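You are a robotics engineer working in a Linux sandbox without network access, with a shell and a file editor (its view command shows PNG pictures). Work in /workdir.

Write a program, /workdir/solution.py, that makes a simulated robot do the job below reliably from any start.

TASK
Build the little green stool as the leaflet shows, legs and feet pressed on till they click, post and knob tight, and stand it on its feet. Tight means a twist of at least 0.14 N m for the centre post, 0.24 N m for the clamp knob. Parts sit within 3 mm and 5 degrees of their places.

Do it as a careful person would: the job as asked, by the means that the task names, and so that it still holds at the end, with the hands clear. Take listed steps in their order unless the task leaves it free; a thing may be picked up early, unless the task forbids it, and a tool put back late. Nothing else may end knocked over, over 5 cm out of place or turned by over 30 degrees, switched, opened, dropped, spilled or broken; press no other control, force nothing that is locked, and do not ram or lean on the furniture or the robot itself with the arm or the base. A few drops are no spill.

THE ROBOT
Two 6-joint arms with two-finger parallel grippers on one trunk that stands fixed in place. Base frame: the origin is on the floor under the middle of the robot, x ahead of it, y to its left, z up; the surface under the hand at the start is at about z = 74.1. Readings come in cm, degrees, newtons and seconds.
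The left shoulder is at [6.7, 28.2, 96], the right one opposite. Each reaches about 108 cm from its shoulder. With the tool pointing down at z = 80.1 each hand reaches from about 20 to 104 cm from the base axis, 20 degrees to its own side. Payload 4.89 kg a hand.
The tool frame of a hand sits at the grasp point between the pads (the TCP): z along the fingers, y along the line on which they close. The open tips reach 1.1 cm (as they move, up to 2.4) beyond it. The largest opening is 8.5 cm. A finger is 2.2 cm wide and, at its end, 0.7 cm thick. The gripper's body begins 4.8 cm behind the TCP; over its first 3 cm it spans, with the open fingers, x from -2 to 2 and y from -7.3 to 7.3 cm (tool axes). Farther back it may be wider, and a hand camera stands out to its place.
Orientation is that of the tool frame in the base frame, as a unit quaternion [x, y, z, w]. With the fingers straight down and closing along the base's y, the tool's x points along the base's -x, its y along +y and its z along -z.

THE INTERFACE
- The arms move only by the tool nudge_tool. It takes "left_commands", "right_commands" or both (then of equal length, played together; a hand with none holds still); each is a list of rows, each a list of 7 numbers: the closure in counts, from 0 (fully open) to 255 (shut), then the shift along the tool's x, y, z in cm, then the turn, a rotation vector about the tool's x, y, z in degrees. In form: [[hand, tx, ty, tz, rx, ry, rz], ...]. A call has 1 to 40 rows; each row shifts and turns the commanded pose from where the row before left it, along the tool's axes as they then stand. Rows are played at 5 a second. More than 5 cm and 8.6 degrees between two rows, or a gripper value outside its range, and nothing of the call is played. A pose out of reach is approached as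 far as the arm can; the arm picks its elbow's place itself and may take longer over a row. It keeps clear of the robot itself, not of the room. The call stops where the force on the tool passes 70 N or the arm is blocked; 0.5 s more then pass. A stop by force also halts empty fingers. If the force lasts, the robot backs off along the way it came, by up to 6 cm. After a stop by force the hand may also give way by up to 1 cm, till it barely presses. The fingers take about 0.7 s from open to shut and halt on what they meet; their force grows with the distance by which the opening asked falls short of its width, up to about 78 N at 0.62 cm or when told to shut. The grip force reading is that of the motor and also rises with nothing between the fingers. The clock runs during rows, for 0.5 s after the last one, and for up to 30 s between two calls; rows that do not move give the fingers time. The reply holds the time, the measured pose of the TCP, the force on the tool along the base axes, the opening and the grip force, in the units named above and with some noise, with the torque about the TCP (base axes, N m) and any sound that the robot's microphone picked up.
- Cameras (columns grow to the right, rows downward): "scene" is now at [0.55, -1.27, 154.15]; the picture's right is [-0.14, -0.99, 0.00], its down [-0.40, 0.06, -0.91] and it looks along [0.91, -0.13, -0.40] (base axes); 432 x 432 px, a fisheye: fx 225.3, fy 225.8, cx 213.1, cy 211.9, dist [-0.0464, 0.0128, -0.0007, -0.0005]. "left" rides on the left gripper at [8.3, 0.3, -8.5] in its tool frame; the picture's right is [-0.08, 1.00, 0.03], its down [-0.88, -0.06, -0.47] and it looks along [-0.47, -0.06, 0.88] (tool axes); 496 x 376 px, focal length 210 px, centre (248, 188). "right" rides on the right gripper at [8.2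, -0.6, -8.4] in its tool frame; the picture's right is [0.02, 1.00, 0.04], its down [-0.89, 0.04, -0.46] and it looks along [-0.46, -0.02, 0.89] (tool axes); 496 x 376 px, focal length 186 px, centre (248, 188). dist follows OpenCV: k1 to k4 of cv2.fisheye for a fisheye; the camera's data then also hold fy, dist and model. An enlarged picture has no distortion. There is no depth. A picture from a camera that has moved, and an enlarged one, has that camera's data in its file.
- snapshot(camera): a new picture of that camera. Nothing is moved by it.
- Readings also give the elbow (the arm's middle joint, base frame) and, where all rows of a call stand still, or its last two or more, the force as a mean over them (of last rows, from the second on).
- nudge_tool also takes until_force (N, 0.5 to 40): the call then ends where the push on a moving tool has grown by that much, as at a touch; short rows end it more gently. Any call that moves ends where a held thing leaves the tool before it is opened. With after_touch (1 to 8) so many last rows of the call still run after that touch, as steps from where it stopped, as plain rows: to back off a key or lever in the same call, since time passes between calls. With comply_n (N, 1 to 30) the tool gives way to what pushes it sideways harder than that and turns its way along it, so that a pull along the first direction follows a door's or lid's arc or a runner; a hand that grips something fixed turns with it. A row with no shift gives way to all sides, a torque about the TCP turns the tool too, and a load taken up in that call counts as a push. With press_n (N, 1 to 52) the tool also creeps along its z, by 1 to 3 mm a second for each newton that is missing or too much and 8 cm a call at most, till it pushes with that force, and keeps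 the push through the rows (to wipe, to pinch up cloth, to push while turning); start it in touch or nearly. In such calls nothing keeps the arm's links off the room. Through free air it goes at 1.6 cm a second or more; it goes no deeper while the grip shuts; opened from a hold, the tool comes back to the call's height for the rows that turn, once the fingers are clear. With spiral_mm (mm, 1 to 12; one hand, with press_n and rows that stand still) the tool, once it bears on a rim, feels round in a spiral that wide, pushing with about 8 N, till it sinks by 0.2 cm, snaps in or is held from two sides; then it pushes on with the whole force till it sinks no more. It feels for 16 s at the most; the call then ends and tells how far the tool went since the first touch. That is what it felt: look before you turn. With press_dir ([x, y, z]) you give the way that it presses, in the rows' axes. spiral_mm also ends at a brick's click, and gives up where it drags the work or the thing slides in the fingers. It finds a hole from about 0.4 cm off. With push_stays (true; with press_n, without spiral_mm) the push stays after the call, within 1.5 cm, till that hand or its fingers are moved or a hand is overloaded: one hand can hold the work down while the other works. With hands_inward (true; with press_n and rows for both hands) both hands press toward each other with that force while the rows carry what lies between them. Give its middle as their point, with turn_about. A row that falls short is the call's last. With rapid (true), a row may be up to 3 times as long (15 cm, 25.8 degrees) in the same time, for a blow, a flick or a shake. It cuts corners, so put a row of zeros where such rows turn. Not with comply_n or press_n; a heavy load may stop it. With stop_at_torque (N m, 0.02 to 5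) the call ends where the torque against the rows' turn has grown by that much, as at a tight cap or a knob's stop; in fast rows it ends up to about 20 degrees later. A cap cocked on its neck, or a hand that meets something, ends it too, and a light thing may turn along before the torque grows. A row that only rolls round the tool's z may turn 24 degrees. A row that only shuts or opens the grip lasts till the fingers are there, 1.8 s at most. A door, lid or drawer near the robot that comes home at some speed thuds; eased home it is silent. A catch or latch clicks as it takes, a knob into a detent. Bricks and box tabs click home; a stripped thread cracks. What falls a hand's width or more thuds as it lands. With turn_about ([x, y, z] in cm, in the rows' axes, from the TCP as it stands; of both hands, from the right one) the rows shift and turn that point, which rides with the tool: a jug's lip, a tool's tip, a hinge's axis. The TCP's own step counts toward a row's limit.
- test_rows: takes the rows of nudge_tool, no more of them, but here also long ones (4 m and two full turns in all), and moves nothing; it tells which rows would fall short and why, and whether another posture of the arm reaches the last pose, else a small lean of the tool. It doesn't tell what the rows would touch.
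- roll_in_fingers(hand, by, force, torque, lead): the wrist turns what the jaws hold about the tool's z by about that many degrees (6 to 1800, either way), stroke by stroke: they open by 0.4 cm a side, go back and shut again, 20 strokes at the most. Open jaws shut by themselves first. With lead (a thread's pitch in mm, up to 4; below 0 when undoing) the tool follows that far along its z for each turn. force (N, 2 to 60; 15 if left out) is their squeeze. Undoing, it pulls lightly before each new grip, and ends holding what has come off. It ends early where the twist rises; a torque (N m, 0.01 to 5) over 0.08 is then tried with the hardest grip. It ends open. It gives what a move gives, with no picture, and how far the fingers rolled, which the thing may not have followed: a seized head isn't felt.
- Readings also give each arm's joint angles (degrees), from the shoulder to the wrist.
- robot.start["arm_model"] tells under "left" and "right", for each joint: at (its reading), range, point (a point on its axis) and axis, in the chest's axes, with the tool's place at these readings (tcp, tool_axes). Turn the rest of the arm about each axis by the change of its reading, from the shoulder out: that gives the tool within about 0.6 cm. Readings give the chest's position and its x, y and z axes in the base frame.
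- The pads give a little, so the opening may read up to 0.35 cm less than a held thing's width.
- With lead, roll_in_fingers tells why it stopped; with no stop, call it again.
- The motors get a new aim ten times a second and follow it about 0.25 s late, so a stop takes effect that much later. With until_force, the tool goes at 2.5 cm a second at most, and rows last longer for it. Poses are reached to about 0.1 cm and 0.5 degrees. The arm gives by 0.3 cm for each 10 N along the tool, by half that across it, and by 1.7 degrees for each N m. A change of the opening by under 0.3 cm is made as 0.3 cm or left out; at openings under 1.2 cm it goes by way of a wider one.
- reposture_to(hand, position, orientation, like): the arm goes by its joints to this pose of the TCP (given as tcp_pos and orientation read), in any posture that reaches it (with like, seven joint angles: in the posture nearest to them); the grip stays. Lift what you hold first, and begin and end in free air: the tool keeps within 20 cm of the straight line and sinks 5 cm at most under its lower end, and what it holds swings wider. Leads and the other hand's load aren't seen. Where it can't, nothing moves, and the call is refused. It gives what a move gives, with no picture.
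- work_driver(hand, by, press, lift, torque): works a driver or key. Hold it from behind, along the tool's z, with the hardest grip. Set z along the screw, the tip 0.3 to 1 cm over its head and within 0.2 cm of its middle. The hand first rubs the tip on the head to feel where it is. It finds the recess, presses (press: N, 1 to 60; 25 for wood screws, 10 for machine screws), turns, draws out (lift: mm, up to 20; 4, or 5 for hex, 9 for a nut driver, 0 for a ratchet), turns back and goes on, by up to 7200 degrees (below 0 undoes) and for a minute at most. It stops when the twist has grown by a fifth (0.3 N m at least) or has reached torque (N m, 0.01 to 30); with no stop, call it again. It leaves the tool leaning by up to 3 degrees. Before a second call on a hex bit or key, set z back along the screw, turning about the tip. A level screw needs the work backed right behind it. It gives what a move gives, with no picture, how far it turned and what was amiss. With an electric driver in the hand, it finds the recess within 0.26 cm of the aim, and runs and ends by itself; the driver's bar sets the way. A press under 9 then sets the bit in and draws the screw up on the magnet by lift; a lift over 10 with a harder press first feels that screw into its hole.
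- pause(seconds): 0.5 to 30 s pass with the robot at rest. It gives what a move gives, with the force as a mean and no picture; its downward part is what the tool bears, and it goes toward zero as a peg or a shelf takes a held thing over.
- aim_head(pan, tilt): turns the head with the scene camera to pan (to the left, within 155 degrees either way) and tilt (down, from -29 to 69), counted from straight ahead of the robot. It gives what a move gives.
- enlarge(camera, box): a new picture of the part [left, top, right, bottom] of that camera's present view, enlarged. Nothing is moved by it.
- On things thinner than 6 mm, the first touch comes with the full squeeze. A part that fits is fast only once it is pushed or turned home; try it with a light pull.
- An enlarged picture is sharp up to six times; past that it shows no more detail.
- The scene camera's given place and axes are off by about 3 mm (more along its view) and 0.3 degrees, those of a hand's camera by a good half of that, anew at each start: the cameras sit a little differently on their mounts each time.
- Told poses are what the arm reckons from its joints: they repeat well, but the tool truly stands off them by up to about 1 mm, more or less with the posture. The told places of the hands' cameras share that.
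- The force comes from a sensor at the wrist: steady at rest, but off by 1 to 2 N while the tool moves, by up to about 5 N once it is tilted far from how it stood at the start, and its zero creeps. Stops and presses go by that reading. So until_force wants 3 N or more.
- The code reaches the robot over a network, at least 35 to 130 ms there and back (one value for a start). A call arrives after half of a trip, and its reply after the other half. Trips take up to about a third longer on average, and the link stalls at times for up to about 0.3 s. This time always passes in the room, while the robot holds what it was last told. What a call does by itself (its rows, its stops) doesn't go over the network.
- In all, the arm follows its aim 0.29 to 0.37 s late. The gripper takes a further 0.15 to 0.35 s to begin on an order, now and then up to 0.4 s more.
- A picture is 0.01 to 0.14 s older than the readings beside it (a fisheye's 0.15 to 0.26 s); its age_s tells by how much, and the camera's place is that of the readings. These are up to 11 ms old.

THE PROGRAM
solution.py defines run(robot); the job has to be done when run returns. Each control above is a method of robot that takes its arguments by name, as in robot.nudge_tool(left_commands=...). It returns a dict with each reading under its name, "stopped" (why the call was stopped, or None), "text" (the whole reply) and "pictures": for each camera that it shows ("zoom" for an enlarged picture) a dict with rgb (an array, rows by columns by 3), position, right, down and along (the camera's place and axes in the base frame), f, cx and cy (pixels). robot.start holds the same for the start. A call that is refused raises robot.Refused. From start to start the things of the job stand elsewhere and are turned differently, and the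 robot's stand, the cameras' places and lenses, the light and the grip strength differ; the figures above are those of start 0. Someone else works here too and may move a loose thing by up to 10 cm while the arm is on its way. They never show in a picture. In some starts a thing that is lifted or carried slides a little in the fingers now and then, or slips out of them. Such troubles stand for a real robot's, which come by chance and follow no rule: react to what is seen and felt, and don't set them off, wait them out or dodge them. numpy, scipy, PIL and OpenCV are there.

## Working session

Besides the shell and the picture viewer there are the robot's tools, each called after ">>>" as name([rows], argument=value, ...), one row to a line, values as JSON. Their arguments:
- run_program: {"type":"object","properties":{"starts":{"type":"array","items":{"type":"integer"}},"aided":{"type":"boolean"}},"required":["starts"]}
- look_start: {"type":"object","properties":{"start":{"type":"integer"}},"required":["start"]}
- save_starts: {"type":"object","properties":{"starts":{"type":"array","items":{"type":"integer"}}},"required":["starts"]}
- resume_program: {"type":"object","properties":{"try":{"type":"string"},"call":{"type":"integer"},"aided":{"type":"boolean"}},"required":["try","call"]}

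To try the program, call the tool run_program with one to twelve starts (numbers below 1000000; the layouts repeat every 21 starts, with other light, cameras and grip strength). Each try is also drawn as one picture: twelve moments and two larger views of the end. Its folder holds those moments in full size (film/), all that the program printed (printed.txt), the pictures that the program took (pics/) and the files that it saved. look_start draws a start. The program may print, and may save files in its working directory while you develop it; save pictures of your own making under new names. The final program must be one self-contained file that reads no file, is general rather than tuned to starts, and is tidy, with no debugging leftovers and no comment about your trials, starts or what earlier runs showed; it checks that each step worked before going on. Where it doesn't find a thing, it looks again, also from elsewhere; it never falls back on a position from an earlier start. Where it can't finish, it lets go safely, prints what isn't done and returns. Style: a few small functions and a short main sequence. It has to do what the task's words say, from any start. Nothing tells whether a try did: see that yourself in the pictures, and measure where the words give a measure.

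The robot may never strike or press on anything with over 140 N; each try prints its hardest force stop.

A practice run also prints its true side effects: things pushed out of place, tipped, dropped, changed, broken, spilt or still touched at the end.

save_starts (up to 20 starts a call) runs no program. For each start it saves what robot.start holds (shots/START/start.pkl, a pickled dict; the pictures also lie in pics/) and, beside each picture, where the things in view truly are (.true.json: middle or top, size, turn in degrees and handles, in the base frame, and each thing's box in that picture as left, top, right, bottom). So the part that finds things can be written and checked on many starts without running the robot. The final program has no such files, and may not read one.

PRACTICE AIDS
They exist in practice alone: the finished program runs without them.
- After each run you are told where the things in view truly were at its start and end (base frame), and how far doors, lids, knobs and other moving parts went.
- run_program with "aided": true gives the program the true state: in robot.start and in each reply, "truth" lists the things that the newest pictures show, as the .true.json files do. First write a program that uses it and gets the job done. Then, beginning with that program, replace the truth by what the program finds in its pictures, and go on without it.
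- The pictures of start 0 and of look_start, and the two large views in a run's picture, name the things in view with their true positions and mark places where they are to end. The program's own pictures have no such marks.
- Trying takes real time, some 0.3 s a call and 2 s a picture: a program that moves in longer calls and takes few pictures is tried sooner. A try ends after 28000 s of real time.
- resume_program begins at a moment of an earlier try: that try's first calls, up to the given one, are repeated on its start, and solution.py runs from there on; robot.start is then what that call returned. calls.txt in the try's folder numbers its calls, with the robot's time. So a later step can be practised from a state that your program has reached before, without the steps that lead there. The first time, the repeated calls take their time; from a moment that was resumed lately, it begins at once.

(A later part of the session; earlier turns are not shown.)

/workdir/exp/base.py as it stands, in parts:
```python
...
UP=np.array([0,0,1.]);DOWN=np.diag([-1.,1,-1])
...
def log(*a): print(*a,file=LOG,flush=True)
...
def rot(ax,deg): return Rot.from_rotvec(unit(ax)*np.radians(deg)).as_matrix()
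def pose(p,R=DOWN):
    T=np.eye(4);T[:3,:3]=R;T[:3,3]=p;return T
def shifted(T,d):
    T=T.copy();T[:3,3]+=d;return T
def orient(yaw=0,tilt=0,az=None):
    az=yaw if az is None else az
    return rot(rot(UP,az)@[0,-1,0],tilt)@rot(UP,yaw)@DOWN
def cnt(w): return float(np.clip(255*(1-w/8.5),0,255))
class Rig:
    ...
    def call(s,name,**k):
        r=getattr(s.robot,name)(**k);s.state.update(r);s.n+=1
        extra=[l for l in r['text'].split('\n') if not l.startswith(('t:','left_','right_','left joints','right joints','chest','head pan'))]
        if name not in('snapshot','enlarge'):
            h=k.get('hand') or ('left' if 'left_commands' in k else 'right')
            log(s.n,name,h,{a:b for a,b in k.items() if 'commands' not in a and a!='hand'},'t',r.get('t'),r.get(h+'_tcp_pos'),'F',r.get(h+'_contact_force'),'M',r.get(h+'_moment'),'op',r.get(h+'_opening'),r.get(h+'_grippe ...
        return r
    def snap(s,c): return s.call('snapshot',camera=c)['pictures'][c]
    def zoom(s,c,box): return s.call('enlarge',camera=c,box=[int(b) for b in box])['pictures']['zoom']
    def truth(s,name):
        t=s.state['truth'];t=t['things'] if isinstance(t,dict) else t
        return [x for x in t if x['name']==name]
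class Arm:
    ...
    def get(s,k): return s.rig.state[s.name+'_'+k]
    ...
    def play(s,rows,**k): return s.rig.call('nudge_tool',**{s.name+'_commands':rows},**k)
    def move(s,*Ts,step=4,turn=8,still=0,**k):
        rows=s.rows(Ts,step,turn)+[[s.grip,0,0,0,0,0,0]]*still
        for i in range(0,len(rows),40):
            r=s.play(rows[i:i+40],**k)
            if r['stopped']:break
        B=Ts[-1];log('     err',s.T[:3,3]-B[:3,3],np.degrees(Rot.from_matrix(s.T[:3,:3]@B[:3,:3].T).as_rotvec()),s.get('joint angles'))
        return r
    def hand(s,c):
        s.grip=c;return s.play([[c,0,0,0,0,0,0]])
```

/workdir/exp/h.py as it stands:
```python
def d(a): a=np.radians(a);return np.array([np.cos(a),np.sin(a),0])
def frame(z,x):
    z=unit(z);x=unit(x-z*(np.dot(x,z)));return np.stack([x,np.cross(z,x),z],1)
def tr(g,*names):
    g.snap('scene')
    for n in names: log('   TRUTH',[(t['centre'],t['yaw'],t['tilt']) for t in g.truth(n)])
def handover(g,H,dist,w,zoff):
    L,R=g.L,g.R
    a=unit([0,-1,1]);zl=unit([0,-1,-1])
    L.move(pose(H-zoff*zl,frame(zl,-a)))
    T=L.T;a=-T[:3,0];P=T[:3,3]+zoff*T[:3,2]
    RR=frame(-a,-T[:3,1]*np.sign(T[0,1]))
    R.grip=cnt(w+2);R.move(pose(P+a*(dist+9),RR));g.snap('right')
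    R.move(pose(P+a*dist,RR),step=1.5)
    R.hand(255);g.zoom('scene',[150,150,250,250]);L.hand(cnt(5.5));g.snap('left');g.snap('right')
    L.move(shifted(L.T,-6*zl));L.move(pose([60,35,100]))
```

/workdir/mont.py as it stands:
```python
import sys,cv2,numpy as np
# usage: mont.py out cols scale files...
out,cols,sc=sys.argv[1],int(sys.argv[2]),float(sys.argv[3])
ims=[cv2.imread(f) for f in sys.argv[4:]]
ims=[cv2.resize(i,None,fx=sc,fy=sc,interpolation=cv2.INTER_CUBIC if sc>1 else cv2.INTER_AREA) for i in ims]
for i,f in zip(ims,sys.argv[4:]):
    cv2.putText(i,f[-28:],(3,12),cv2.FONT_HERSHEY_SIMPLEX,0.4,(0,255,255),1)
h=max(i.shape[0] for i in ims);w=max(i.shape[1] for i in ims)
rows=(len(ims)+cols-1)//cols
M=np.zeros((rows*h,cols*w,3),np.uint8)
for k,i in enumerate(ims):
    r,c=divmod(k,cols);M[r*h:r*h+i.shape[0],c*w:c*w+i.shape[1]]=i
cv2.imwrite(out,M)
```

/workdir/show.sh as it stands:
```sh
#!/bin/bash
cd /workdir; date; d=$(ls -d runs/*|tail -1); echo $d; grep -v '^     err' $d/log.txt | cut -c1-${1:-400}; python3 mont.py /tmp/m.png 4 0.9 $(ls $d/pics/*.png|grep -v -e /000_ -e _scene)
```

>>> resume_program(try="runs/010_start0", call=177, aided=true)

```text
start 0: the program ran to its end; ended at 578 s after 152 calls; force stops 0; side effects: none; picture: runs/011_start0/film.png
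truly, at the start (base frame, cm): stool seat middle [76.5, -11.5, 75.9], turned -103.0 degrees; cross brace middle [76.2, -54.3, 75.8], turned -158.0 degrees; centre post middle [67.9, 19.6, 76.1], turned 19.0 degrees; stool leg middle [75.0, 31.5, 75.9], turned -14.0 degrees; stool leg middle [75.8, 13.9, 82.1], turned -60.0 degrees; stool leg middle [87.5, 30.8, 75.6], turned 179.0 degrees; stool leg middle [93.7, 18.9, 75.6], turned 81.0 degrees; clamp knob middle [63.4, 10.4, 75.8], turned -104.0 degrees; rubber foot middle [66.3, -30.0, 76.0], turned -119.0 degrees; rubber foot middle [61.8, -45.0, 76.0], turned 179.0 degrees; rubber foot middle [69.6, -35.2, 76.0], turned -117.0 degrees; rubber foot middle [74.2, -35.9, 76.0], turned 69.0 degrees; stool brace insert middle [76.8, -40.9, 74.8], turned -106.0 degrees; stool leg insert middle [76.1, 18.7, 75.6], turned -99.0 degrees
truly, at the end (base frame, cm): stool seat middle [77.3, -11.2, 75.9], turned -123.0 degrees; cross brace middle [77.3, -11.2, 83.3], turned -123.0 degrees; centre post middle [77.3, -11.2, 80.5], turned -112.0 degrees; stool leg middle [77.7, -21.6, 81.8], turned 79.0 degrees; stool leg middle [77.0, -0.8, 81.8], turned -60.0 degrees; stool leg middle [67.7, -15.0, 81.8], turned 93.0 degrees; stool leg middle [87.0, -7.4, 81.8], turned 150.0 degrees; clamp knob middle [77.3, -11.2, 84.9], turned -93.0 degrees; rubber foot middle [77.7, -21.6, 88.7], turned -118.0 degrees; rubber foot middle [67.7, -15.0, 88.7], turned 175.0 degrees; rubber foot middle [77.0, -0.8, 88.7], turned -116.0 degrees; rubber foot middle [87.0, -7.4, 88.7], turned 70.0 degrees; stool brace insert middle [76.8, -40.9, 74.8], turned -106.0 degrees; stool leg insert middle [76.1, 18.8, 75.6], turned -99.0 degrees
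```

```bash
cd /workdir; ./show.sh 240 | grep -v -E '\{\} t.*F \[-?[0-3]\.., -?[0-3]\.., -?[0-3]\..\].*\[\]$' | grep -v '75.9\], -123'
```

```text
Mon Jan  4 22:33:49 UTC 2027
runs/011_start0
1 pause right {'seconds': 0.5} t 324.2 [62.01, -25.0, 101.99] F [-0.9, 0.2, -0.2] M [-0.04, -0.14, -0.01] op 4.47 0.0 []
5 nudge_tool right {'until_force': 4} t 331.1 [76.16, -54.24, 77.78] F [-1.0, 0.3, 0.1] M [-0.06, -0.16, -0.01] op 5.48 0.1 []
   TRUTH [([76.2, -54.2, 75.8], -158.0, 5)]
   TRUTH [([76.2, -54.2, 95.7], -158.0, 5)]
   TRUTH [([77.3, -11.3, 90.3], -123.0, 5)]
   TRUTH [([77.2, -11.3, 90.3], -123.0, 6)]
16 nudge_tool right {'until_force': 5} t 345.8 [77.1, -11.34, 86.39] F [0.2, 0.7, -0.3] M [-0.15, -0.07, -0.01] op 3.89 72.1 ['stopped in row 27 (right hand): the force on the tool changed by as much as was asked']
   TRUTH [([77.1, -11.3, 84.4], -123.0, 5)]
19 nudge_tool right {'press_n': 10} t 347.9 [77.15, -11.32, 85.79] F [-2.5, 0.6, 5.1] M [-0.56, -0.18, 0.0] op 3.89 71.8 []
   TRUTH [([77.2, -11.4, 83.8], -123.0, 2)]
   TRUTH [([77.2, -11.3, 83.3], -123.0, 0)]
   TRUTH [([77.1, -11.3, 86.6], 15.0, 0)]
35 nudge_tool left {'until_force': 4} t 369.4 [77.09, -11.28, 87.41] F [-0.5, 0.1, 0.6] M [0.06, -0.12, 0.03] op 3.36 77.8 ['stopped in row 10 (left hand): the force on the tool changed by as much as was asked']
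   TRUTH [([77.1, -11.3, 85.7], 15.0, 0)]
37 nudge_tool left {'press_n': 10, 'stop_at_torque': 0.12} t 375.5 [77.09, -11.29, 87.33] F [-2.1, 1.2, 9.6] M [0.07, -0.09, 0.03] op 3.36 77.6 []
    q7 148.0 -164.0
   TRUTH [([77.1, -11.3, 85.6], 63.0, 0)]
44 nudge_tool left {'press_n': 10, 'stop_at_torque': 0.12} t 391.6 [77.11, -11.34, 87.18] F [-1.5, 1.1, 10.6] M [-0.04, 0.02, 0.04] op 3.31 74.3 []
    q7 160.3 -163.7
   TRUTH [([77.1, -11.4, 85.5], 99.0, 0)]
51 nudge_tool left {'press_n': 10, 'stop_at_torque': 0.12} t 406.6 [77.05, -11.33, 87.1] F [-0.1, -1.1, 10.5] M [-0.04, 0.15, 0.05] op 3.39 77.6 []
    q7 159.7 -164.0
   TRUTH [([77.1, -11.4, 85.4], 135.0, 0)]
58 nudge_tool left {'press_n': 10, 'stop_at_torque': 0.12} t 422.4 [77.02, -11.32, 87.03] F [-0.1, 0.2, 9.2] M [0.1, 0.15, 0.04] op 3.45 74.6 []
    q7 160.2 -163.9
   TRUTH [([77.1, -11.3, 85.3], 171.0, 0)]
65 nudge_tool left {'press_n': 10, 'stop_at_torque': 0.12} t 437.4 [77.03, -11.33, 86.86] F [-0.8, 1.3, 9.6] M [0.12, 0.22, 0.05] op 3.45 77.9 []
    q7 160.2 -164.0
   TRUTH [([77.1, -11.3, 85.2], -153.0, 0)]
72 nudge_tool left {'press_n': 10, 'stop_at_torque': 0.12} t 452.7 [77.06, -11.32, 86.82] F [-0.6, 0.9, 11.4] M [0.02, 0.14, 0.02] op 3.36 77.7 []
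    q7 160.2 -163.6
   TRUTH [([77.1, -11.3, 85.0], -117.0, 0)]
79 nudge_tool left {'press_n': 10, 'stop_at_torque': 0.12} t 468.9 [77.06, -11.33, 86.67] F [-0.1, 0.7, 10.7] M [0.05, 0.16, 0.04] op 3.31 77.8 []
    q7 159.8 -164.2
   TRUTH [([77.1, -11.3, 84.9], -81.0, 0)]
86 nudge_tool left {'press_n': 12} t 480.6 [77.06, -11.31, 86.65] F [-0.5, 0.4, 11.7] M [0.13, 0.22, 0.05] op 3.39 77.9 []
    q7 156.9
   TRUTH [([77.1, -11.3, 84.9], -84.0, 0)]
88 nudge_tool left {'press_n': 12} t 483.0 [77.06, -11.31, 86.65] F [-0.6, 0.6, 12.0] M [0.07, 0.16, 0.03] op 3.39 77.5 []
    q7 154.2
   TRUTH [([77.1, -11.3, 84.9], -87.0, 0)]
90 nudge_tool left {'press_n': 12} t 485.4 [77.06, -11.31, 86.65] F [-0.7, 0.1, 12.5] M [0.15, 0.13, 0.05] op 3.39 77.7 []
    q7 151.1
   TRUTH [([77.1, -11.3, 84.9], -90.0, 0)]
92 nudge_tool left {'press_n': 12} t 487.8 [77.06, -11.31, 86.65] F [-0.3, 0.3, 10.8] M [0.1, 0.17, 0.04] op 3.39 77.9 []
    q7 148.1
   TRUTH [([77.1, -11.3, 84.9], -93.0, 0)]
96 nudge_tool left {} t 491.3 [77.01, -11.32, 96.8] F [0.1, -0.4, 0.4] M [0.07, 0.06, 0.02] op 4.64 0.0 ['left hand out of reach, approached as far as the arm can: row 4 (row 4: joint 3 at its end (1 is at the shoulder); short by 3.3 cm and
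   TRUTH [([77.6, -21.7, 90.9], -118.0, 0), ([61.8, -45.0, 76.0], 179.0, 0), ([69.6, -35.2, 76.0], -117.0, 0)]
106 nudge_tool right {'until_force': 4} t 507.3 [77.53, -21.73, 91.5] F [-1.5, -0.8, 0.6] M [0.06, -0.11, -0.02] op 3.31 77.5 ['stopped in row 11 (right hand): the force on the tool changed by as much as was asked']
   TRUTH [([77.5, -21.7, 89.8], -118.0, 0), ([61.8, -45.0, 76.0], 179.0, 0), ([69.6, -35.2, 76.0], -117.0, 0), ([74.2, -35.9, 76.0], 69.0, 0)]
108 nudge_tool right {'press_n': 35} t 510.1 [77.53, -21.71, 90.41] F [-7.7, -2.3, 34.2] M [0.0, 0.15, -0.01] op 3.31 77.9 []
   TRUTH [([77.6, -21.7, 88.7], -118.0, 1), ([61.8, -45.0, 76.0], 179.0, 0), ([69.6, -35.2, 76.0], -117.0, 0), ([74.2, -35.9, 76.0], 69.0, 0)]
   TRUTH [([77.6, -21.7, 88.7], -118.0, 0), ([67.5, -15.2, 90.9], 179.0, 0), ([69.6, -35.2, 76.0], -117.0, 0), ([74.2, -35.9, 76.0], 69.0, 0)]
119 nudge_tool right {'until_force': 4} t 528.6 [67.49, -15.2, 90.48] F [-0.7, 0.1, 1.4] M [-0.02, -0.11, 0.0] op 3.36 11.7 ['stopped in row 17 (right hand): the force on the tool changed by as much as was asked']
   TRUTH [([77.6, -21.7, 88.7], -118.0, 0), ([67.5, -15.2, 88.8], 179.0, 0), ([69.6, -35.2, 76.0], -117.0, 0), ([74.2, -35.9, 76.0], 69.0, 0)]
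121 nudge_tool right {'press_n': 35} t 531.4 [67.48, -15.17, 86.22] F [-3.5, -1.3, 18.1] M [0.03, -0.1, 0.0] op 3.45 13.1 []
   TRUTH [([77.6, -21.7, 88.7], -118.0, 0), ([67.6, -15.2, 88.7], 176.0, 0), ([69.6, -35.2, 76.0], -117.0, 0), ([74.2, -35.9, 76.0], 69.0, 0)]
   TRUTH [([77.6, -21.7, 88.7], -118.0, 0), ([67.6, -15.2, 88.7], 176.0, 0), ([77.0, -0.9, 90.9], -117.0, 0), ([74.2, -35.9, 76.0], 69.0, 0)]
132 nudge_tool right {'until_force': 4} t 549.6 [77.04, -0.9, 91.66] F [-1.9, -0.2, 0.8] M [-0.04, -0.13, 0.02] op 3.31 77.9 ['stopped in row 10 (right hand): the force on the tool changed by as much as was asked']
   TRUTH [([77.6, -21.7, 88.7], -118.0, 0), ([67.6, -15.2, 88.7], 176.0, 0), ([77.0, -0.9, 89.9], -117.0, 0), ([74.2, -35.9, 76.0], 69.0, 0)]
134 nudge_tool right {'press_n': 35, 'spiral_mm': 5} t 552.4 [77.18, -0.88, 90.45] F [-2.7, -0.3, 3.6] M [-0.05, -0.12, 0.0] op 3.31 78.0 ['the right tool went since the first touch: [0.07, 0.01, -1.11]', 'stopped in row 10 (right hand): it
   TRUTH [([77.7, -21.6, 88.7], -118.0, 0), ([67.7, -15.0, 88.7], 175.0, 0), ([77.1, -0.9, 88.7], -117.0, 0), ([74.2, -35.9, 76.0], 69.0, 0)]
   TRUTH [([77.7, -21.6, 88.7], -118.0, 0), ([67.7, -15.0, 88.7], 175.0, 0), ([77.1, -0.9, 88.7], -117.0, 0), ([87.0, -7.3, 90.8], 70.0, 0)]
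145 nudge_tool right {'until_force': 4} t 568.9 [87.11, -7.36, 91.54] F [-0.5, -0.2, 0.0] M [0.01, -0.08, -0.02] op 3.36 77.7 ['stopped in row 10 (right hand): the force on the tool changed by as much as was asked']
   TRUTH [([77.7, -21.6, 88.7], -118.0, 0), ([67.7, -15.0, 88.7], 175.0, 0), ([77.1, -0.8, 88.7], -117.0, 0), ([87.0, -7.4, 89.8], 70.0, 0)]
147 nudge_tool right {'press_n': 35} t 571.7 [87.1, -7.39, 90.46] F [-1.5, -1.2, 33.8] M [-0.12, 0.11, -0.01] op 3.36 77.8 []
   TRUTH [([77.7, -21.6, 88.7], -118.0, 0), ([67.7, -15.0, 88.7], 175.0, 0), ([77.0, -0.8, 88.7], -116.0, 0), ([87.0, -7.4, 88.7], 70.0, 1)]
```

View /tmp/m.png

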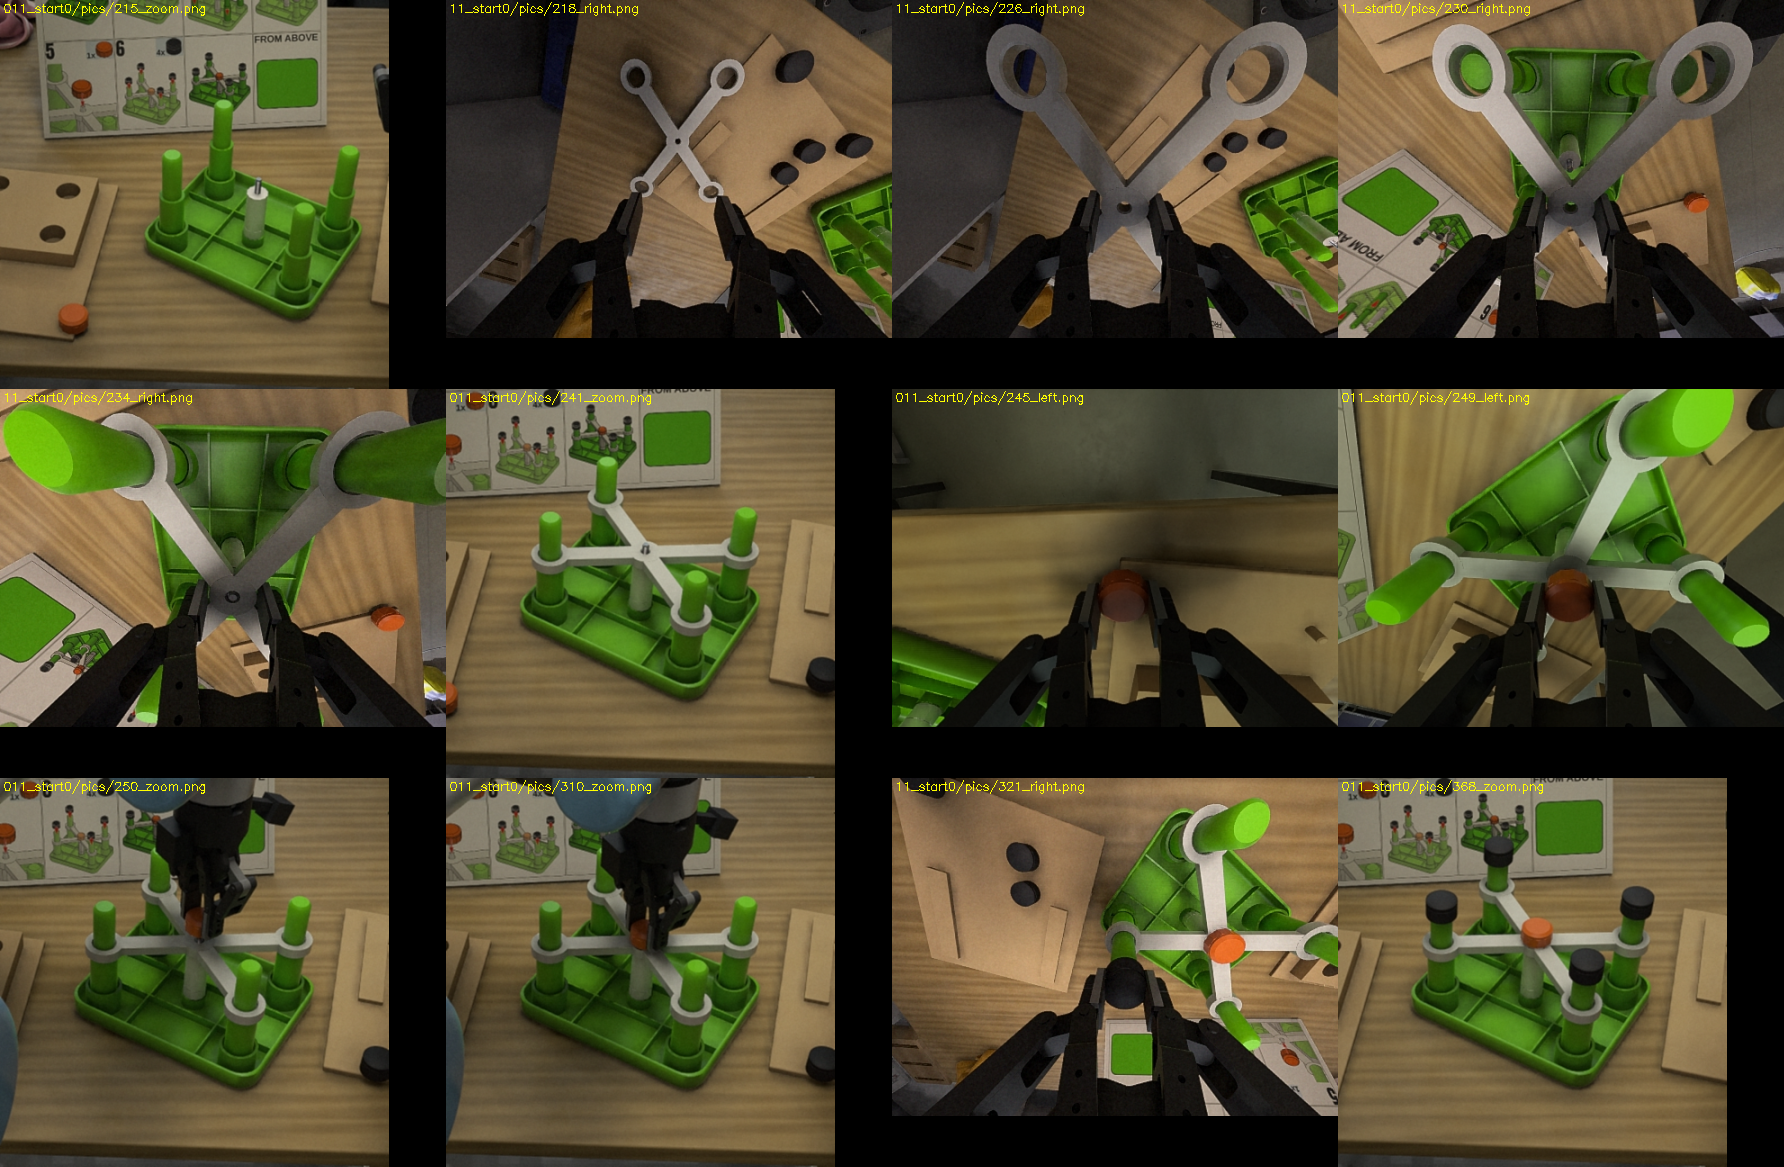

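```bash
cd /workdir; grep -E 'heard|spiral' runs/011_start0/log.txt runs/010_start0/log.txt | cut -c1-60,150-420 | tail -5;  tail -1 runs/011_start0/calls.txt; cat > exp/e6.py <<'E'
def sock(g,i,j,z):
    t=g.truth('stool seat')[0];y=t['yaw']
    return np.array([*t['centre'][:2],z])+1.007*(8.5*i*d(y)+6*j*d(y+90))
def run(robot):
    g=Rig(robot);L,R=g.L,g.R
    g.call('pause',seconds=.5);tr(g,'stool seat')
    for ij in ((1,-1),(1,1)):
        P=pose(sock(g,*ij,90.4));R.move(shifted(P,[0,0,5]),P);R.hand(255)
        R.move(shifted(P,[0,0,.6]),step=.1,still=3);tr(g,'rubber foot','stool seat');R.move(P,step=.2)
        R.play([[255,0,0,0,0,0,0]]*10,press_n=52);tr(g,'rubber foot');R.hand(cnt(5));R.move(shifted(P,[0,0,7]))
    log(g.truth('rubber foot'),g.truth('stool leg')[0])
    P=pose(sock(g,0,0,86.7),orient(150));R.move(shifted(P,[0,0,9]));R.move(P,step=1);R.hand(255)
    for k in range(3):
        q=R.get('joint angles')[6];n=int((165-q)/12)
        r=R.play([[255,0,0,0,0,0,12]]*n,press_n=8,stop_at_torque=0.12);log('    q7',q,R.get('joint angles')[6])
        tr(g,'clamp knob','stool seat')
        if r['stopped']:break
        T=R.T;R.hand(cnt(4.5));R.play([[R.grip,0,0,-.5,0,0,0]]);R.move(T);q=R.get('joint angles')[6]
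        R.play([[R.grip,0,0,0,0,0,-(abs(q)+160)/15]]*15);R.hand(255)
    for k in range(6):
        r=R.play([[255,0,0,0,0,0,0]]*3+[[255,0,0,0,0,0,1.5]]*2+[[255,0,0,0,0,0,0]]*3,press_n=10)
        log('    q7',R.get('joint angles')[6]);tr(g,'clamp knob','stool seat')
    R.hand(cnt(4.6));R.move(shifted(R.T,[0,0,10]));R.move(pose([62,-30,102]))
    G=pose([77.3,-11.2,79.8],orient(-33,90))
    try:
        g.call('reposture_to',hand='left',position=[58,15,108],orientation=list(Rot.from_matrix(orient(147,90,-33)).as_quat()),like=[0,20,0,90,20,-90,0]);log(L.get('joint angles'))
    except robot.Refused as e: log(e)
    g.zoom('scene',[20,60,270,310])
E
cat exp/base.py exp/h.py exp/e6.py > solution.py
```

```text
runs/011_start0/log.txt:134 nudge_tool right {'press_n': 35,op 3.31 78.0 ['the right tool went since the first touch: [0.07, 0.01, -1.11]', 'stopped in row 10 (right hand): it sank and bears again, or is held from two sides']
runs/010_start0/log.txt:15 nudge_tool left {'until_force': 4heard: snap', 'stopped in row 24 (left hand): the force on the tool changed by as much as was asked']
runs/010_start0/log.txt:42 nudge_tool right {'until_force': 'heard: snap', 'stopped in row 27 (right hand): the force on the tool changed by as much as was asked']
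runs/010_start0/log.txt:80 nudge_tool right {'press_n': 45,  op 2.32 78.0 ['the right tool went since the first touch: [-0.09, 0.14, -3.16]', 'heard: snap', 'stopped in row 10 (right hand): it sank and bears again, or is held from two sides']
runs/010_start0/log.txt:92 nudge_tool left {'press_n': 45} t: snap']
329 577.9 s enlarge
```

>>> resume_program(try="runs/011_start0", call=329, aided=true)

```text
start 0: the program ran to its end; ended at 649 s after 42 calls; force stops 0; side effects: none; picture: runs/012_start0/film.png
truly, at the start (base frame, cm): stool seat middle [76.5, -11.5, 75.9], turned -103.0 degrees; cross brace middle [76.2, -54.3, 75.8], turned -158.0 degrees; centre post middle [67.9, 19.6, 76.1], turned 19.0 degrees; stool leg middle [75.0, 31.5, 75.9], turned -14.0 degrees; stool leg middle [75.8, 13.9, 82.1], turned -60.0 degrees; stool leg middle [87.5, 30.8, 75.6], turned 179.0 degrees; stool leg middle [93.7, 18.9, 75.6], turned 81.0 degrees; clamp knob middle [63.4, 10.4, 75.8], turned -104.0 degrees; rubber foot middle [66.3, -30.0, 76.0], turned -119.0 degrees; rubber foot middle [61.8, -45.0, 76.0], turned 179.0 degrees; rubber foot middle [69.6, -35.2, 76.0], turned -117.0 degrees; rubber foot middle [74.2, -35.9, 76.0], turned 69.0 degrees; stool brace insert middle [76.8, -40.9, 74.8], turned -106.0 degrees; stool leg insert middle [76.1, 18.7, 75.6], turned -99.0 degrees
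truly, at the end (base frame, cm): stool seat middle [77.7, -11.2, 75.9], turned -130.0 degrees; cross brace middle [77.7, -11.2, 83.3], turned -130.0 degrees; centre post middle [77.7, -11.2, 80.5], turned -119.0 degrees; stool leg middle [76.8, -21.6, 81.8], turned 72.0 degrees; stool leg middle [78.6, -0.9, 81.8], turned -67.0 degrees; stool leg middle [67.7, -13.8, 81.8], turned 86.0 degrees; stool leg middle [87.8, -8.6, 81.8], turned 143.0 degrees; clamp knob middle [77.7, -11.2, 84.8], turned -29.0 degrees; rubber foot middle [76.8, -21.6, 88.6], turned -126.0 degrees; rubber foot middle [67.7, -13.8, 88.6], turned 168.0 degrees; rubber foot middle [78.7, -0.9, 88.7], turned -123.0 degrees; rubber foot middle [87.8, -8.6, 88.7], turned 62.0 degrees; stool brace insert middle [76.8, -40.9, 74.8], turned -106.0 degrees; stool leg insert middle [76.1, 18.8, 75.6], turned -99.0 degrees
```

```bash
cd /workdir; ./show.sh 260 | grep -v -E '\{\} t.*F \[-?[0-3]\.., -?[0-3]\.., -?[0-1]\..\].*\[\]$' | grep -v '75.9\], -123.0, 0'
```

```text
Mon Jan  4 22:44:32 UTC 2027
runs/012_start0
1 pause right {'seconds': 0.5} t 579.0 [62.02, -30.02, 101.99] F [-0.5, 0.4, 0.4] M [-0.06, -0.07, -0.01] op 5.05 0.0 []
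   TRUTH [([77.7, -21.6, 88.7], -118.0, 0), ([67.6, -15.1, 89.2], 175.0, 0), ([77.0, -0.8, 88.7], -116.0, 0), ([87.0, -7.4, 88.7], 70.0, 0)]
8 nudge_tool right {'press_n': 52} t 590.1 [67.62, -15.06, 90.3] F [-11.6, -1.1, 52.3] M [-0.1, 0.25, 0.01] op 3.36 74.9 ['heard: snap']
   TRUTH [([77.7, -21.6, 88.7], -118.0, 0), ([67.7, -15.0, 88.6], 175.0, 0), ([77.0, -0.8, 88.7], -116.0, 0), ([87.0, -7.4, 88.7], 70.0, 0)]
   TRUTH [([77.9, -21.6, 89.2], -118.0, 0), ([67.8, -15.1, 88.6], 175.0, 0), ([77.1, -0.9, 88.7], -116.0, 0), ([87.1, -7.5, 88.7], 70.0, 0)]
16 nudge_tool right {} t 601.8 [77.86, -21.67, 90.47] F [-1.0, -0.7, 2.6] M [0.0, -0.05, -0.02] op 3.31 77.5 []
17 nudge_tool right {'press_n': 52} t 604.6 [77.88, -21.67, 90.37] F [-12.7, -3.0, 52.4] M [-0.06, 0.2, -0.04] op 3.31 77.4 ['heard: snap']
   TRUTH [([77.9, -21.7, 88.6], -118.0, 0), ([67.9, -15.1, 88.6], 175.0, 0), ([77.2, -0.9, 88.7], -116.0, 0), ([87.2, -7.4, 88.7], 70.0, 0)]
[{'name': 'rubber foot', 'centre': [78.0, -21.7, 88.6], 'size': [3.4, 3.4, 2.2], 'yaw': -118.0, 'tilt': 0, 'foot_top_z': [87.5, 89.7]}, {'name': 'rubber foot', 'centre': [68.0, -15.2, 88.6], 'size': [3.4, 3.4, 2.2], 'yaw': 175.0, 'tilt': 0, 'foot_top_z': [87.5
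24 nudge_tool right {'press_n': 8, 'stop_at_torque': 0.12} t 622.8 [77.62, -11.28, 86.63] F [-0.5, -0.4, 1.5] M [-0.08, -0.09, -0.16] op 3.31 78.1 ['stopped in row 25 (right hand): the torque grew by the amount asked']
    q7 -136.5 142.0
   TRUTH [([77.6, -11.2, 84.8], -11.0, 0)]
   TRUTH [([77.6, -11.2, 75.9], -125.0, 0)]
26 nudge_tool right {'press_n': 10} t 625.2 [77.65, -11.24, 86.62] F [-1.9, 0.4, 8.2] M [0.34, -0.07, 0.15] op 3.31 77.5 []
    q7 143.9
   TRUTH [([77.7, -11.2, 84.8], -14.0, 0)]
   TRUTH [([77.7, -11.2, 75.9], -125.0, 0)]
28 nudge_tool right {'press_n': 10} t 627.7 [77.63, -11.22, 86.61] F [-1.0, -0.2, 10.7] M [-0.66, -0.5, 0.14] op 3.31 77.5 []
    q7 147.1
   TRUTH [([77.7, -11.2, 84.8], -17.0, 0)]
   TRUTH [([77.7, -11.2, 75.9], -126.0, 0)]
30 nudge_tool right {'press_n': 10} t 630.1 [77.62, -11.24, 86.61] F [-0.9, 0.4, 9.4] M [-0.58, -0.24, 0.26] op 3.31 77.8 []
    q7 149.9
   TRUTH [([77.7, -11.2, 84.8], -20.0, 0)]
   TRUTH [([77.7, -11.2, 75.9], -127.0, 0)]
32 nudge_tool right {'press_n': 10} t 632.5 [77.66, -11.22, 86.6] F [-0.1, 0.0, 8.6] M [-0.56, -0.54, 0.16] op 3.31 78.0 []
    q7 152.9
   TRUTH [([77.7, -11.2, 84.8], -23.0, 0)]
   TRUTH [([77.7, -11.2, 75.9], -128.0, 0)]
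34 nudge_tool right {'press_n': 10} t 634.9 [77.64, -11.22, 86.6] F [0.3, 1.4, 9.4] M [-0.12, -0.03, 0.34] op 3.31 77.5 []
    q7 155.7
   TRUTH [([77.7, -11.2, 84.8], -26.0, 0)]
   TRUTH [([77.7, -11.2, 75.9], -129.0, 0)]
36 nudge_tool right {'press_n': 10} t 637.3 [77.67, -11.22, 86.6] F [-1.0, 0.9, 10.1] M [-0.04, -0.18, 0.36] op 3.31 77.5 []
    q7 158.4
   TRUTH [([77.7, -11.2, 84.8], -29.0, 0)]
   TRUTH [([77.7, -11.2, 75.9], -130.0, 0)]
41 reposture_to left {'position': [58, 15, 108], 'orientation': [np.float64(0.6779879364607869), np.float64(-0.20082917620117857), np.float64(0.6779879364607868), np.float64(0.20082917620117835)], 'like': [0, 20, 0, 90, 20, -90, 0]} t 648.8 [57.99, 15.02, 107.
[0.6, -2.1, 0.0, 123.7, 31.9, -57.4, 0.1]
```

View /tmp/m.png

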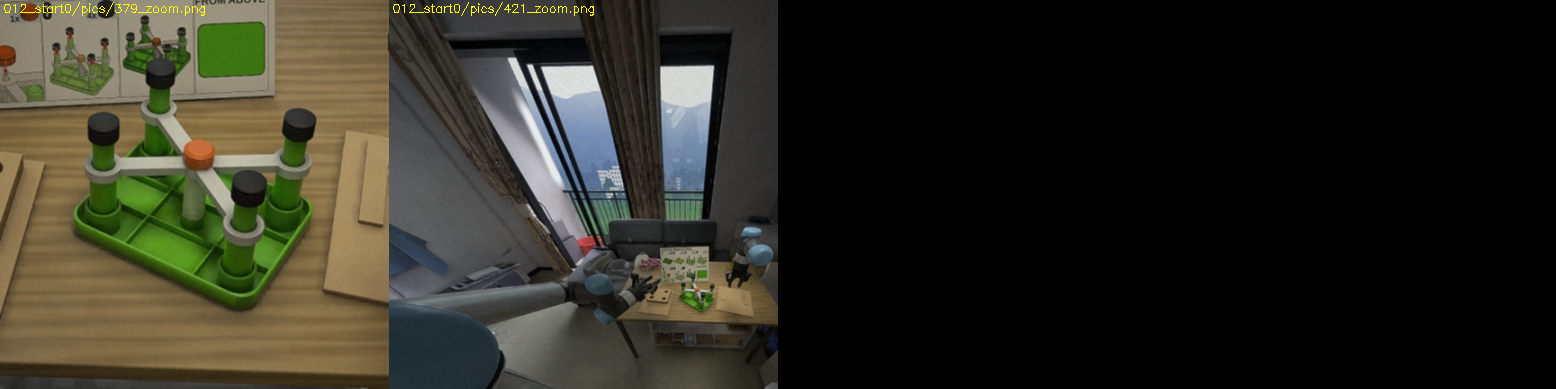

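```bash
cd /workdir; cat > exp/e7.py <<'E'
def sock(g,i,j,z):
    t=g.truth('stool seat')[0];y=t['yaw']
    return np.array([*t['centre'][:2],z])+1.007*(8.5*i*d(y)+6*j*d(y+90))
HULL=np.array([[8.5*i,y*j,z] for i in(-1,1) for j in (-1,1) for y,z in((8.4,0),(9,.6),(9,2.1),(7.7,15.5),(7.7,13.3))])*1.007
def run(robot):
    g=Rig(robot);L,R=g.L,g.R
    g.call('pause',seconds=.5);tr(g,'stool seat')
    for ij in ((1,-1),(1,1),(-1,1),(-1,-1)):
        P=pose(sock(g,*ij,92.4));R.grip=255;R.move(shifted(P,[0,0,2]),P)
        R.play([[255,0,0,0,0,0,0]]*8,press_n=52);R.move(shifted(P,[0,0,4]))
    tr(g,'stool seat')
    P=pose(sock(g,0,0,86.7),orient(160));R.grip=cnt(4.6);R.move(shifted(P,[0,0,9]));R.move(P,step=1);R.hand(255)
    r=R.play([[255,0,0,0,0,0,12]]*26,press_n=16,stop_at_torque=0.3);tr(g,'clamp knob','stool seat')
    for k in range(2):
        r=R.play([[255,0,0,0,0,0,0]]*3+[[255,0,0,0,0,0,1.5]]*2+[[255,0,0,0,0,0,0]]*3,press_n=18)
    tr(g,'clamp knob','stool seat')
    R.hand(cnt(4.6));R.move(shifted(R.T,[0,0,10]));R.move(pose([62,-20,102],orient(100)));tr(g,'stool seat')
    t=g.truth('stool seat')[0];S=pose([*t['centre'][:2],74.1],rot(UP,t['yaw']+180))
    for step,(el,ang) in enumerate(((30,95.5),(-30,84.5))):
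        z=-np.array([0,np.cos(np.radians(el)),np.sin(np.radians(el))])
        Gs=pose(np.array([-8.5,6,5.9 if el>0 else 6.5])*1.007-1.1*z,frame(z,UP))
        G=S@Gs;R.grip=cnt(4.8)
        R.move(shifted(G,-7*G[:3,2]+[0,0,8]),shifted(G,-5*G[:3,2]));R.move(G,step=.5,until_force=5);R.hand(255);g.snap('right');g.zoom('scene',[180,160,300,280])
        path=[];c=(S@[0,0,7.75,1])[:3]
        for a in np.linspace(0,ang,13):
            Rs=S[:3,:3]@rot([1,0,0],a);p=c-Rs@[0,0,7.75];p[2]=74.1+2-(HULL@Rs.T)[:,2].min();path.append(pose(p,Rs))
        R.move(path[0]@Gs,step=.5,still=3);tr(g,'stool seat')
        R.move(*[p@Gs for p in path[1:]],turn=5,still=3);tr(g,'stool seat')
        R.move(shifted(path[-1]@Gs,[0,0,-3]),step=.15,until_force=6);tr(g,'stool seat')
        R.hand(cnt(4.8));R.move(shifted(R.T,-6*R.T[:3,2]));tr(g,'stool seat');g.zoom('scene',[180,160,300,280])
        S=shifted(path[-1],[0,0,-2]);log('expected',S@[0,0,1.83,1])
    log(g.truth('stool seat'))
E
cat exp/base.py exp/h.py exp/e7.py > solution.py
```

```text
(no output)
```

>>> resume_program(try="runs/011_start0", call=329, aided=true)

```text
start 0: the program ran to its end; ended at 669 s after 59 calls; force stops 0; side effects: none; picture: runs/013_start0/film.png
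truly, at the start (base frame, cm): stool seat middle [76.5, -11.5, 75.9], turned -103.0 degrees; cross brace middle [76.2, -54.3, 75.8], turned -158.0 degrees; centre post middle [67.9, 19.6, 76.1], turned 19.0 degrees; stool leg middle [75.0, 31.5, 75.9], turned -14.0 degrees; stool leg middle [75.8, 13.9, 82.1], turned -60.0 degrees; stool leg middle [87.5, 30.8, 75.6], turned 179.0 degrees; stool leg middle [93.7, 18.9, 75.6], turned 81.0 degrees; clamp knob middle [63.4, 10.4, 75.8], turned -104.0 degrees; rubber foot middle [66.3, -30.0, 76.0], turned -119.0 degrees; rubber foot middle [61.8, -45.0, 76.0], turned 179.0 degrees; rubber foot middle [69.6, -35.2, 76.0], turned -117.0 degrees; rubber foot middle [74.2, -35.9, 76.0], turned 69.0 degrees; stool brace insert middle [76.8, -40.9, 74.8], turned -106.0 degrees; stool leg insert middle [76.1, 18.7, 75.6], turned -99.0 degrees
truly, at the end (base frame, cm): stool seat middle [78.6, -11.1, 75.9], turned -115.0 degrees; cross brace middle [78.5, -11.2, 83.3], turned -115.0 degrees; centre post middle [78.6, -11.1, 80.5], turned -104.0 degrees; stool leg middle [80.4, -21.4, 81.8], turned 87.0 degrees; stool leg middle [76.7, -0.9, 81.8], turned -52.0 degrees; stool leg middle [69.6, -16.3, 81.8], turned 102.0 degrees; stool leg middle [87.5, -6.0, 81.8], turned 159.0 degrees; clamp knob middle [78.6, -11.1, 84.8], turned -17.0 degrees; rubber foot middle [80.4, -21.4, 88.6], turned -110.0 degrees; rubber foot middle [69.6, -16.3, 88.6], turned -176.0 degrees; rubber foot middle [76.7, -0.9, 88.6], turned -108.0 degrees; rubber foot middle [87.5, -6.0, 88.6], turned 78.0 degrees; stool brace insert middle [76.8, -40.9, 74.8], turned -106.0 degrees; stool leg insert middle [76.1, 18.8, 75.6], turned -99.0 degrees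; stool leaflet middle [109.7, -2.6, 87.3], turned -86.0 degrees
```

```bash
cd /workdir; ./show.sh 230 | sed 's/nudge_tool right//' | tail -n +4
```

```text
   TRUTH [([77.3, -11.2, 75.9], -123.0, 0)]
3  {} t 581.0 [67.56, -15.02, 92.45] F [-0.7, -0.1, 0.9] M [-0.01, -0.08, 0.01] op 0.0 62.3 []
4  {'press_n': 52} t 583.4 [67.59, -15.04, 92.09] F [-11.3, -3.9, 50.8] M [-0.11, 0.37, -0.01] op 0.0 67.8 ['heard: snap']
5  {} t 584.5 [67.6, -15.08, 93.92] F [-0.6, -0.1, -0.1] M [0.0, -0.08, -0.01] op 0.0 62.4 []
6  {} t 586.4 [77.83, -21.73, 92.47] F [-0.7, -0.2, 1.0] M [-0.01, -0.1, -0.01] op 0.0 62.3 []
7  {'press_n': 52} t 588.7 [77.8, -21.73, 92.08] F [-9.5, -2.1, 50.5] M [-0.06, 0.32, 0.0] op 0.0 68.1 ['heard: snap']
8  {} t 589.8 [77.83, -21.68, 93.71] F [-0.4, 0.2, 0.3] M [-0.04, -0.06, -0.04] op 0.0 62.6 []
9  {} t 591.9 [87.06, -7.21, 92.49] F [-0.7, -0.2, 0.7] M [0.01, -0.09, -0.01] op 0.0 62.7 []
10  {'press_n': 52} t 594.2 [87.0, -7.27, 92.08] F [-7.9, -2.3, 49.9] M [-0.14, 0.25, -0.01] op 0.0 68.0 ['heard: snap']
11  {} t 595.5 [87.26, -7.28, 93.48] F [-0.6, -0.5, 0.2] M [0.05, -0.09, -0.02] op 0.0 62.4 []
12  {} t 597.2 [77.06, -0.74, 92.35] F [-0.9, 0.3, 0.6] M [-0.05, -0.13, 0.0] op 0.0 62.1 []
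13  {'press_n': 52} t 599.5 [77.04, -0.69, 92.07] F [-8.2, -2.3, 52.1] M [-0.07, 0.38, -0.02] op 0.0 67.9 ['heard: snap']
14  {} t 600.7 [77.15, -0.84, 93.48] F [-0.5, 0.1, -0.1] M [-0.01, -0.06, -0.03] op 0.0 62.2 []
   TRUTH [([77.5, -11.2, 75.9], -123.0, 0)]
16  {} t 605.5 [77.47, -11.16, 95.79] F [-0.7, 0.3, 0.2] M [-0.07, -0.11, -0.01] op 4.64 0.1 []
17  {} t 608.2 [77.45, -11.15, 86.68] F [-0.5, 0.0, 0.8] M [0.02, -0.07, -0.01] op 4.64 0.0 []
18  {} t 610.4 [77.45, -11.16, 86.7] F [-0.4, -0.7, 0.9] M [0.05, -0.08, -0.02] op 3.36 77.6 []
19  {'press_n': 16, 'stop_at_torque': 0.3} t 616.1 [77.52, -11.16, 86.56] F [-0.6, 0.2, 0.4] M [0.04, -0.21, -0.14] op 3.31 77.8 ['stopped in row 26 (right hand): the torque grew by the amount asked']
   TRUTH [([77.6, -11.1, 84.8], -16.0, 0)]
   TRUTH [([77.6, -11.1, 75.9], -117.0, 0)]
21  {'press_n': 18} t 618.5 [77.58, -11.13, 86.56] F [-4.4, -2.2, 19.6] M [-0.01, 0.12, 0.48] op 3.31 77.4 []
22  {'press_n': 18} t 620.8 [77.67, -11.11, 86.57] F [-2.5, 0.8, 17.7] M [-0.04, -0.17, 0.54] op 3.31 77.7 []
   TRUTH [([77.7, -11.1, 84.8], -20.0, 0)]
   TRUTH [([77.7, -11.1, 75.9], -118.0, 0)]
24  {} t 622.7 [77.65, -11.11, 86.57] F [-0.8, -0.1, 0.7] M [0.01, -0.1, -0.02] op 4.55 0.1 []
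25  {} t 624.0 [77.63, -11.21, 95.64] F [-0.6, -0.6, 0.4] M [0.04, -0.08, -0.02] op 4.55 0.0 []
26  {} t 625.7 [73.69, -13.56, 97.23] F [-0.3, -0.3, 0.6] M [0.04, -0.05, -0.01] op 4.55 0.1 ['right hand out of reach, approached as far as the arm can: row 5 (row 5: joint 6 at its end (1 is at the shoulder); sho
   TRUTH [([77.7, -11.1, 75.9], -118.0, 0)]
28  {} t 627.4 [73.56, -13.64, 97.22] F [-0.4, -0.1, 0.6] M [-0.01, -0.06, -0.03] op 4.87 0.1 ['right hand out of reach, approached as far as the arm can: row 1 (row 1: joint 6 at its end (1 is at the shoulder); sh
29  {'until_force': 5} t 628.5 [73.45, -13.86, 96.72] F [-0.9, 0.0, 0.8] M [0.01, -0.12, 0.0] op 4.87 0.0 ['right hand out of reach, approached as far as the arm can: row 2 (row 2: joint 6 at its end (1 is at the s
30  {} t 630.0 [73.45, -13.86, 96.72] F [-0.7, 0.2, 0.9] M [-0.02, -0.09, 0.0] op 0.0 63.0 []
33  {} t 634.8 [71.65, -17.07, 92.74] F [-1.1, 0.4, 1.1] M [-0.08, -0.11, -0.01] op 0.0 62.5 ['right hand out of reach, approached as far as the arm can: row 19 (row 19: joint 6 at its end (1 is at the shoulder); s
   TRUTH [([77.7, -11.1, 75.9], -118.0, 0)]
35  {} t 635.8 [71.6, -17.17, 92.53] F [-1.2, 0.2, 0.9] M [-0.06, -0.12, -0.01] op 0.0 62.6 ['right hand out of reach, approached as far as the arm can: row 1 (row 1: joint 6 at its end (1 is at the shoulder); shor
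   TRUTH [([77.7, -11.1, 75.9], -118.0, 0)]
37  {'until_force': 6} t 637.6 [71.87, -17.9, 92.2] F [-1.4, 0.3, 0.5] M [-0.07, -0.15, -0.04] op 0.0 62.6 ['right hand out of reach, approached as far as the arm can: row 5 (row 5: joint 6 at its end (1 is at the 
   TRUTH [([77.7, -11.1, 75.9], -118.0, 0)]
39  {} t 639.4 [71.88, -17.91, 92.2] F [-1.2, 0.3, 0.5] M [-0.08, -0.14, -0.03] op 4.81 0.0 []
40  {} t 640.5 [70.19, -18.09, 97.97] F [-0.7, -0.3, 0.3] M [0.01, -0.11, -0.04] op 4.81 0.1 []
   TRUTH [([77.7, -11.1, 75.9], -118.0, 0)]
expected [72.5  -8.33 83.15  1.  ]
43  {} t 641.6 [70.28, -18.19, 98.08] F [-1.1, -0.4, 0.2] M [0.03, -0.17, -0.03] op 4.81 0.0 ['right hand out of reach, approached as far as the arm can: row 1 (row 1: joint 6 at its end (1 is at the shoulder); sho
44  {'until_force': 5} t 642.5 [70.29, -18.29, 97.98] F [-0.9, -0.2, 0.5] M [0.0, -0.12, -0.01] op 4.81 0.0 ['right hand out of reach, approached as far as the arm can: row 1 (row 1: joint 6 at its end (1 is at the
45  {} t 644.5 [70.29, -18.29, 97.98] F [-0.8, -0.2, 0.6] M [0.0, -0.1, -0.02] op 0.0 57.7 []
48  {} t 645.6 [70.35, -18.4, 97.85] F [-1.0, -0.1, 0.6] M [-0.02, -0.11, -0.02] op 0.0 57.2 ['right hand out of reach, approached as far as the arm can: row 1 (row 1: joint 6 at its end (1 is at the shoulder); sho
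   TRUTH [([77.7, -11.1, 75.9], -118.0, 0)]
50  {} t 646.6 [70.45, -18.56, 97.71] F [-1.3, 0.4, 0.8] M [-0.07, -0.16, -0.04] op 0.0 57.6 ['right hand out of reach, approached as far as the arm can: row 1 (row 1: joint 6 at its end (1 is at the shoulder); sho
   TRUTH [([77.7, -11.1, 75.9], -118.0, 0)]
52  {'until_force': 6} t 655.4 [73.38, -20.66, 93.63] F [-0.3, 0.0, 0.5] M [-0.03, -0.05, -0.01] op 0.0 57.3 []
53  {'until_force': 6} t 664.1 [76.56, -21.96, 89.59] F [-0.4, -0.9, 2.1] M [0.13, 0.14, -0.04] op 0.0 57.6 []
54  {'until_force': 6} t 666.1 [77.12, -22.16, 88.96] F [1.3, -0.9, -0.7] M [0.15, 0.22, -0.04] op 0.0 56.9 ['stopped in row 7 (right hand): the force on the tool changed by as much as was asked']
   TRUTH [([78.6, -11.1, 75.9], -115.0, 0)]
56  {} t 667.8 [77.11, -22.14, 89.01] F [1.4, -1.3, -0.4] M [0.19, 0.23, -0.06] op 4.84 0.0 []
57  {} t 669.2 [80.1, -23.21, 94.04] F [1.5, -0.7, -1.2] M [0.14, 0.27, -0.02] op 4.84 0.2 []
   TRUTH [([78.6, -11.1, 75.9], -115.0, 0)]
expected [ 77.7  -11.1   87.88   1.  ]
[{'name': 'stool seat', 'centre': [78.6, -11.1, 75.9], 'size': [23.2, 18.1, 3.7], 'yaw': -115.0, 'tilt': 0, 'foot_top_z': [74.1, 77.7]}]
```

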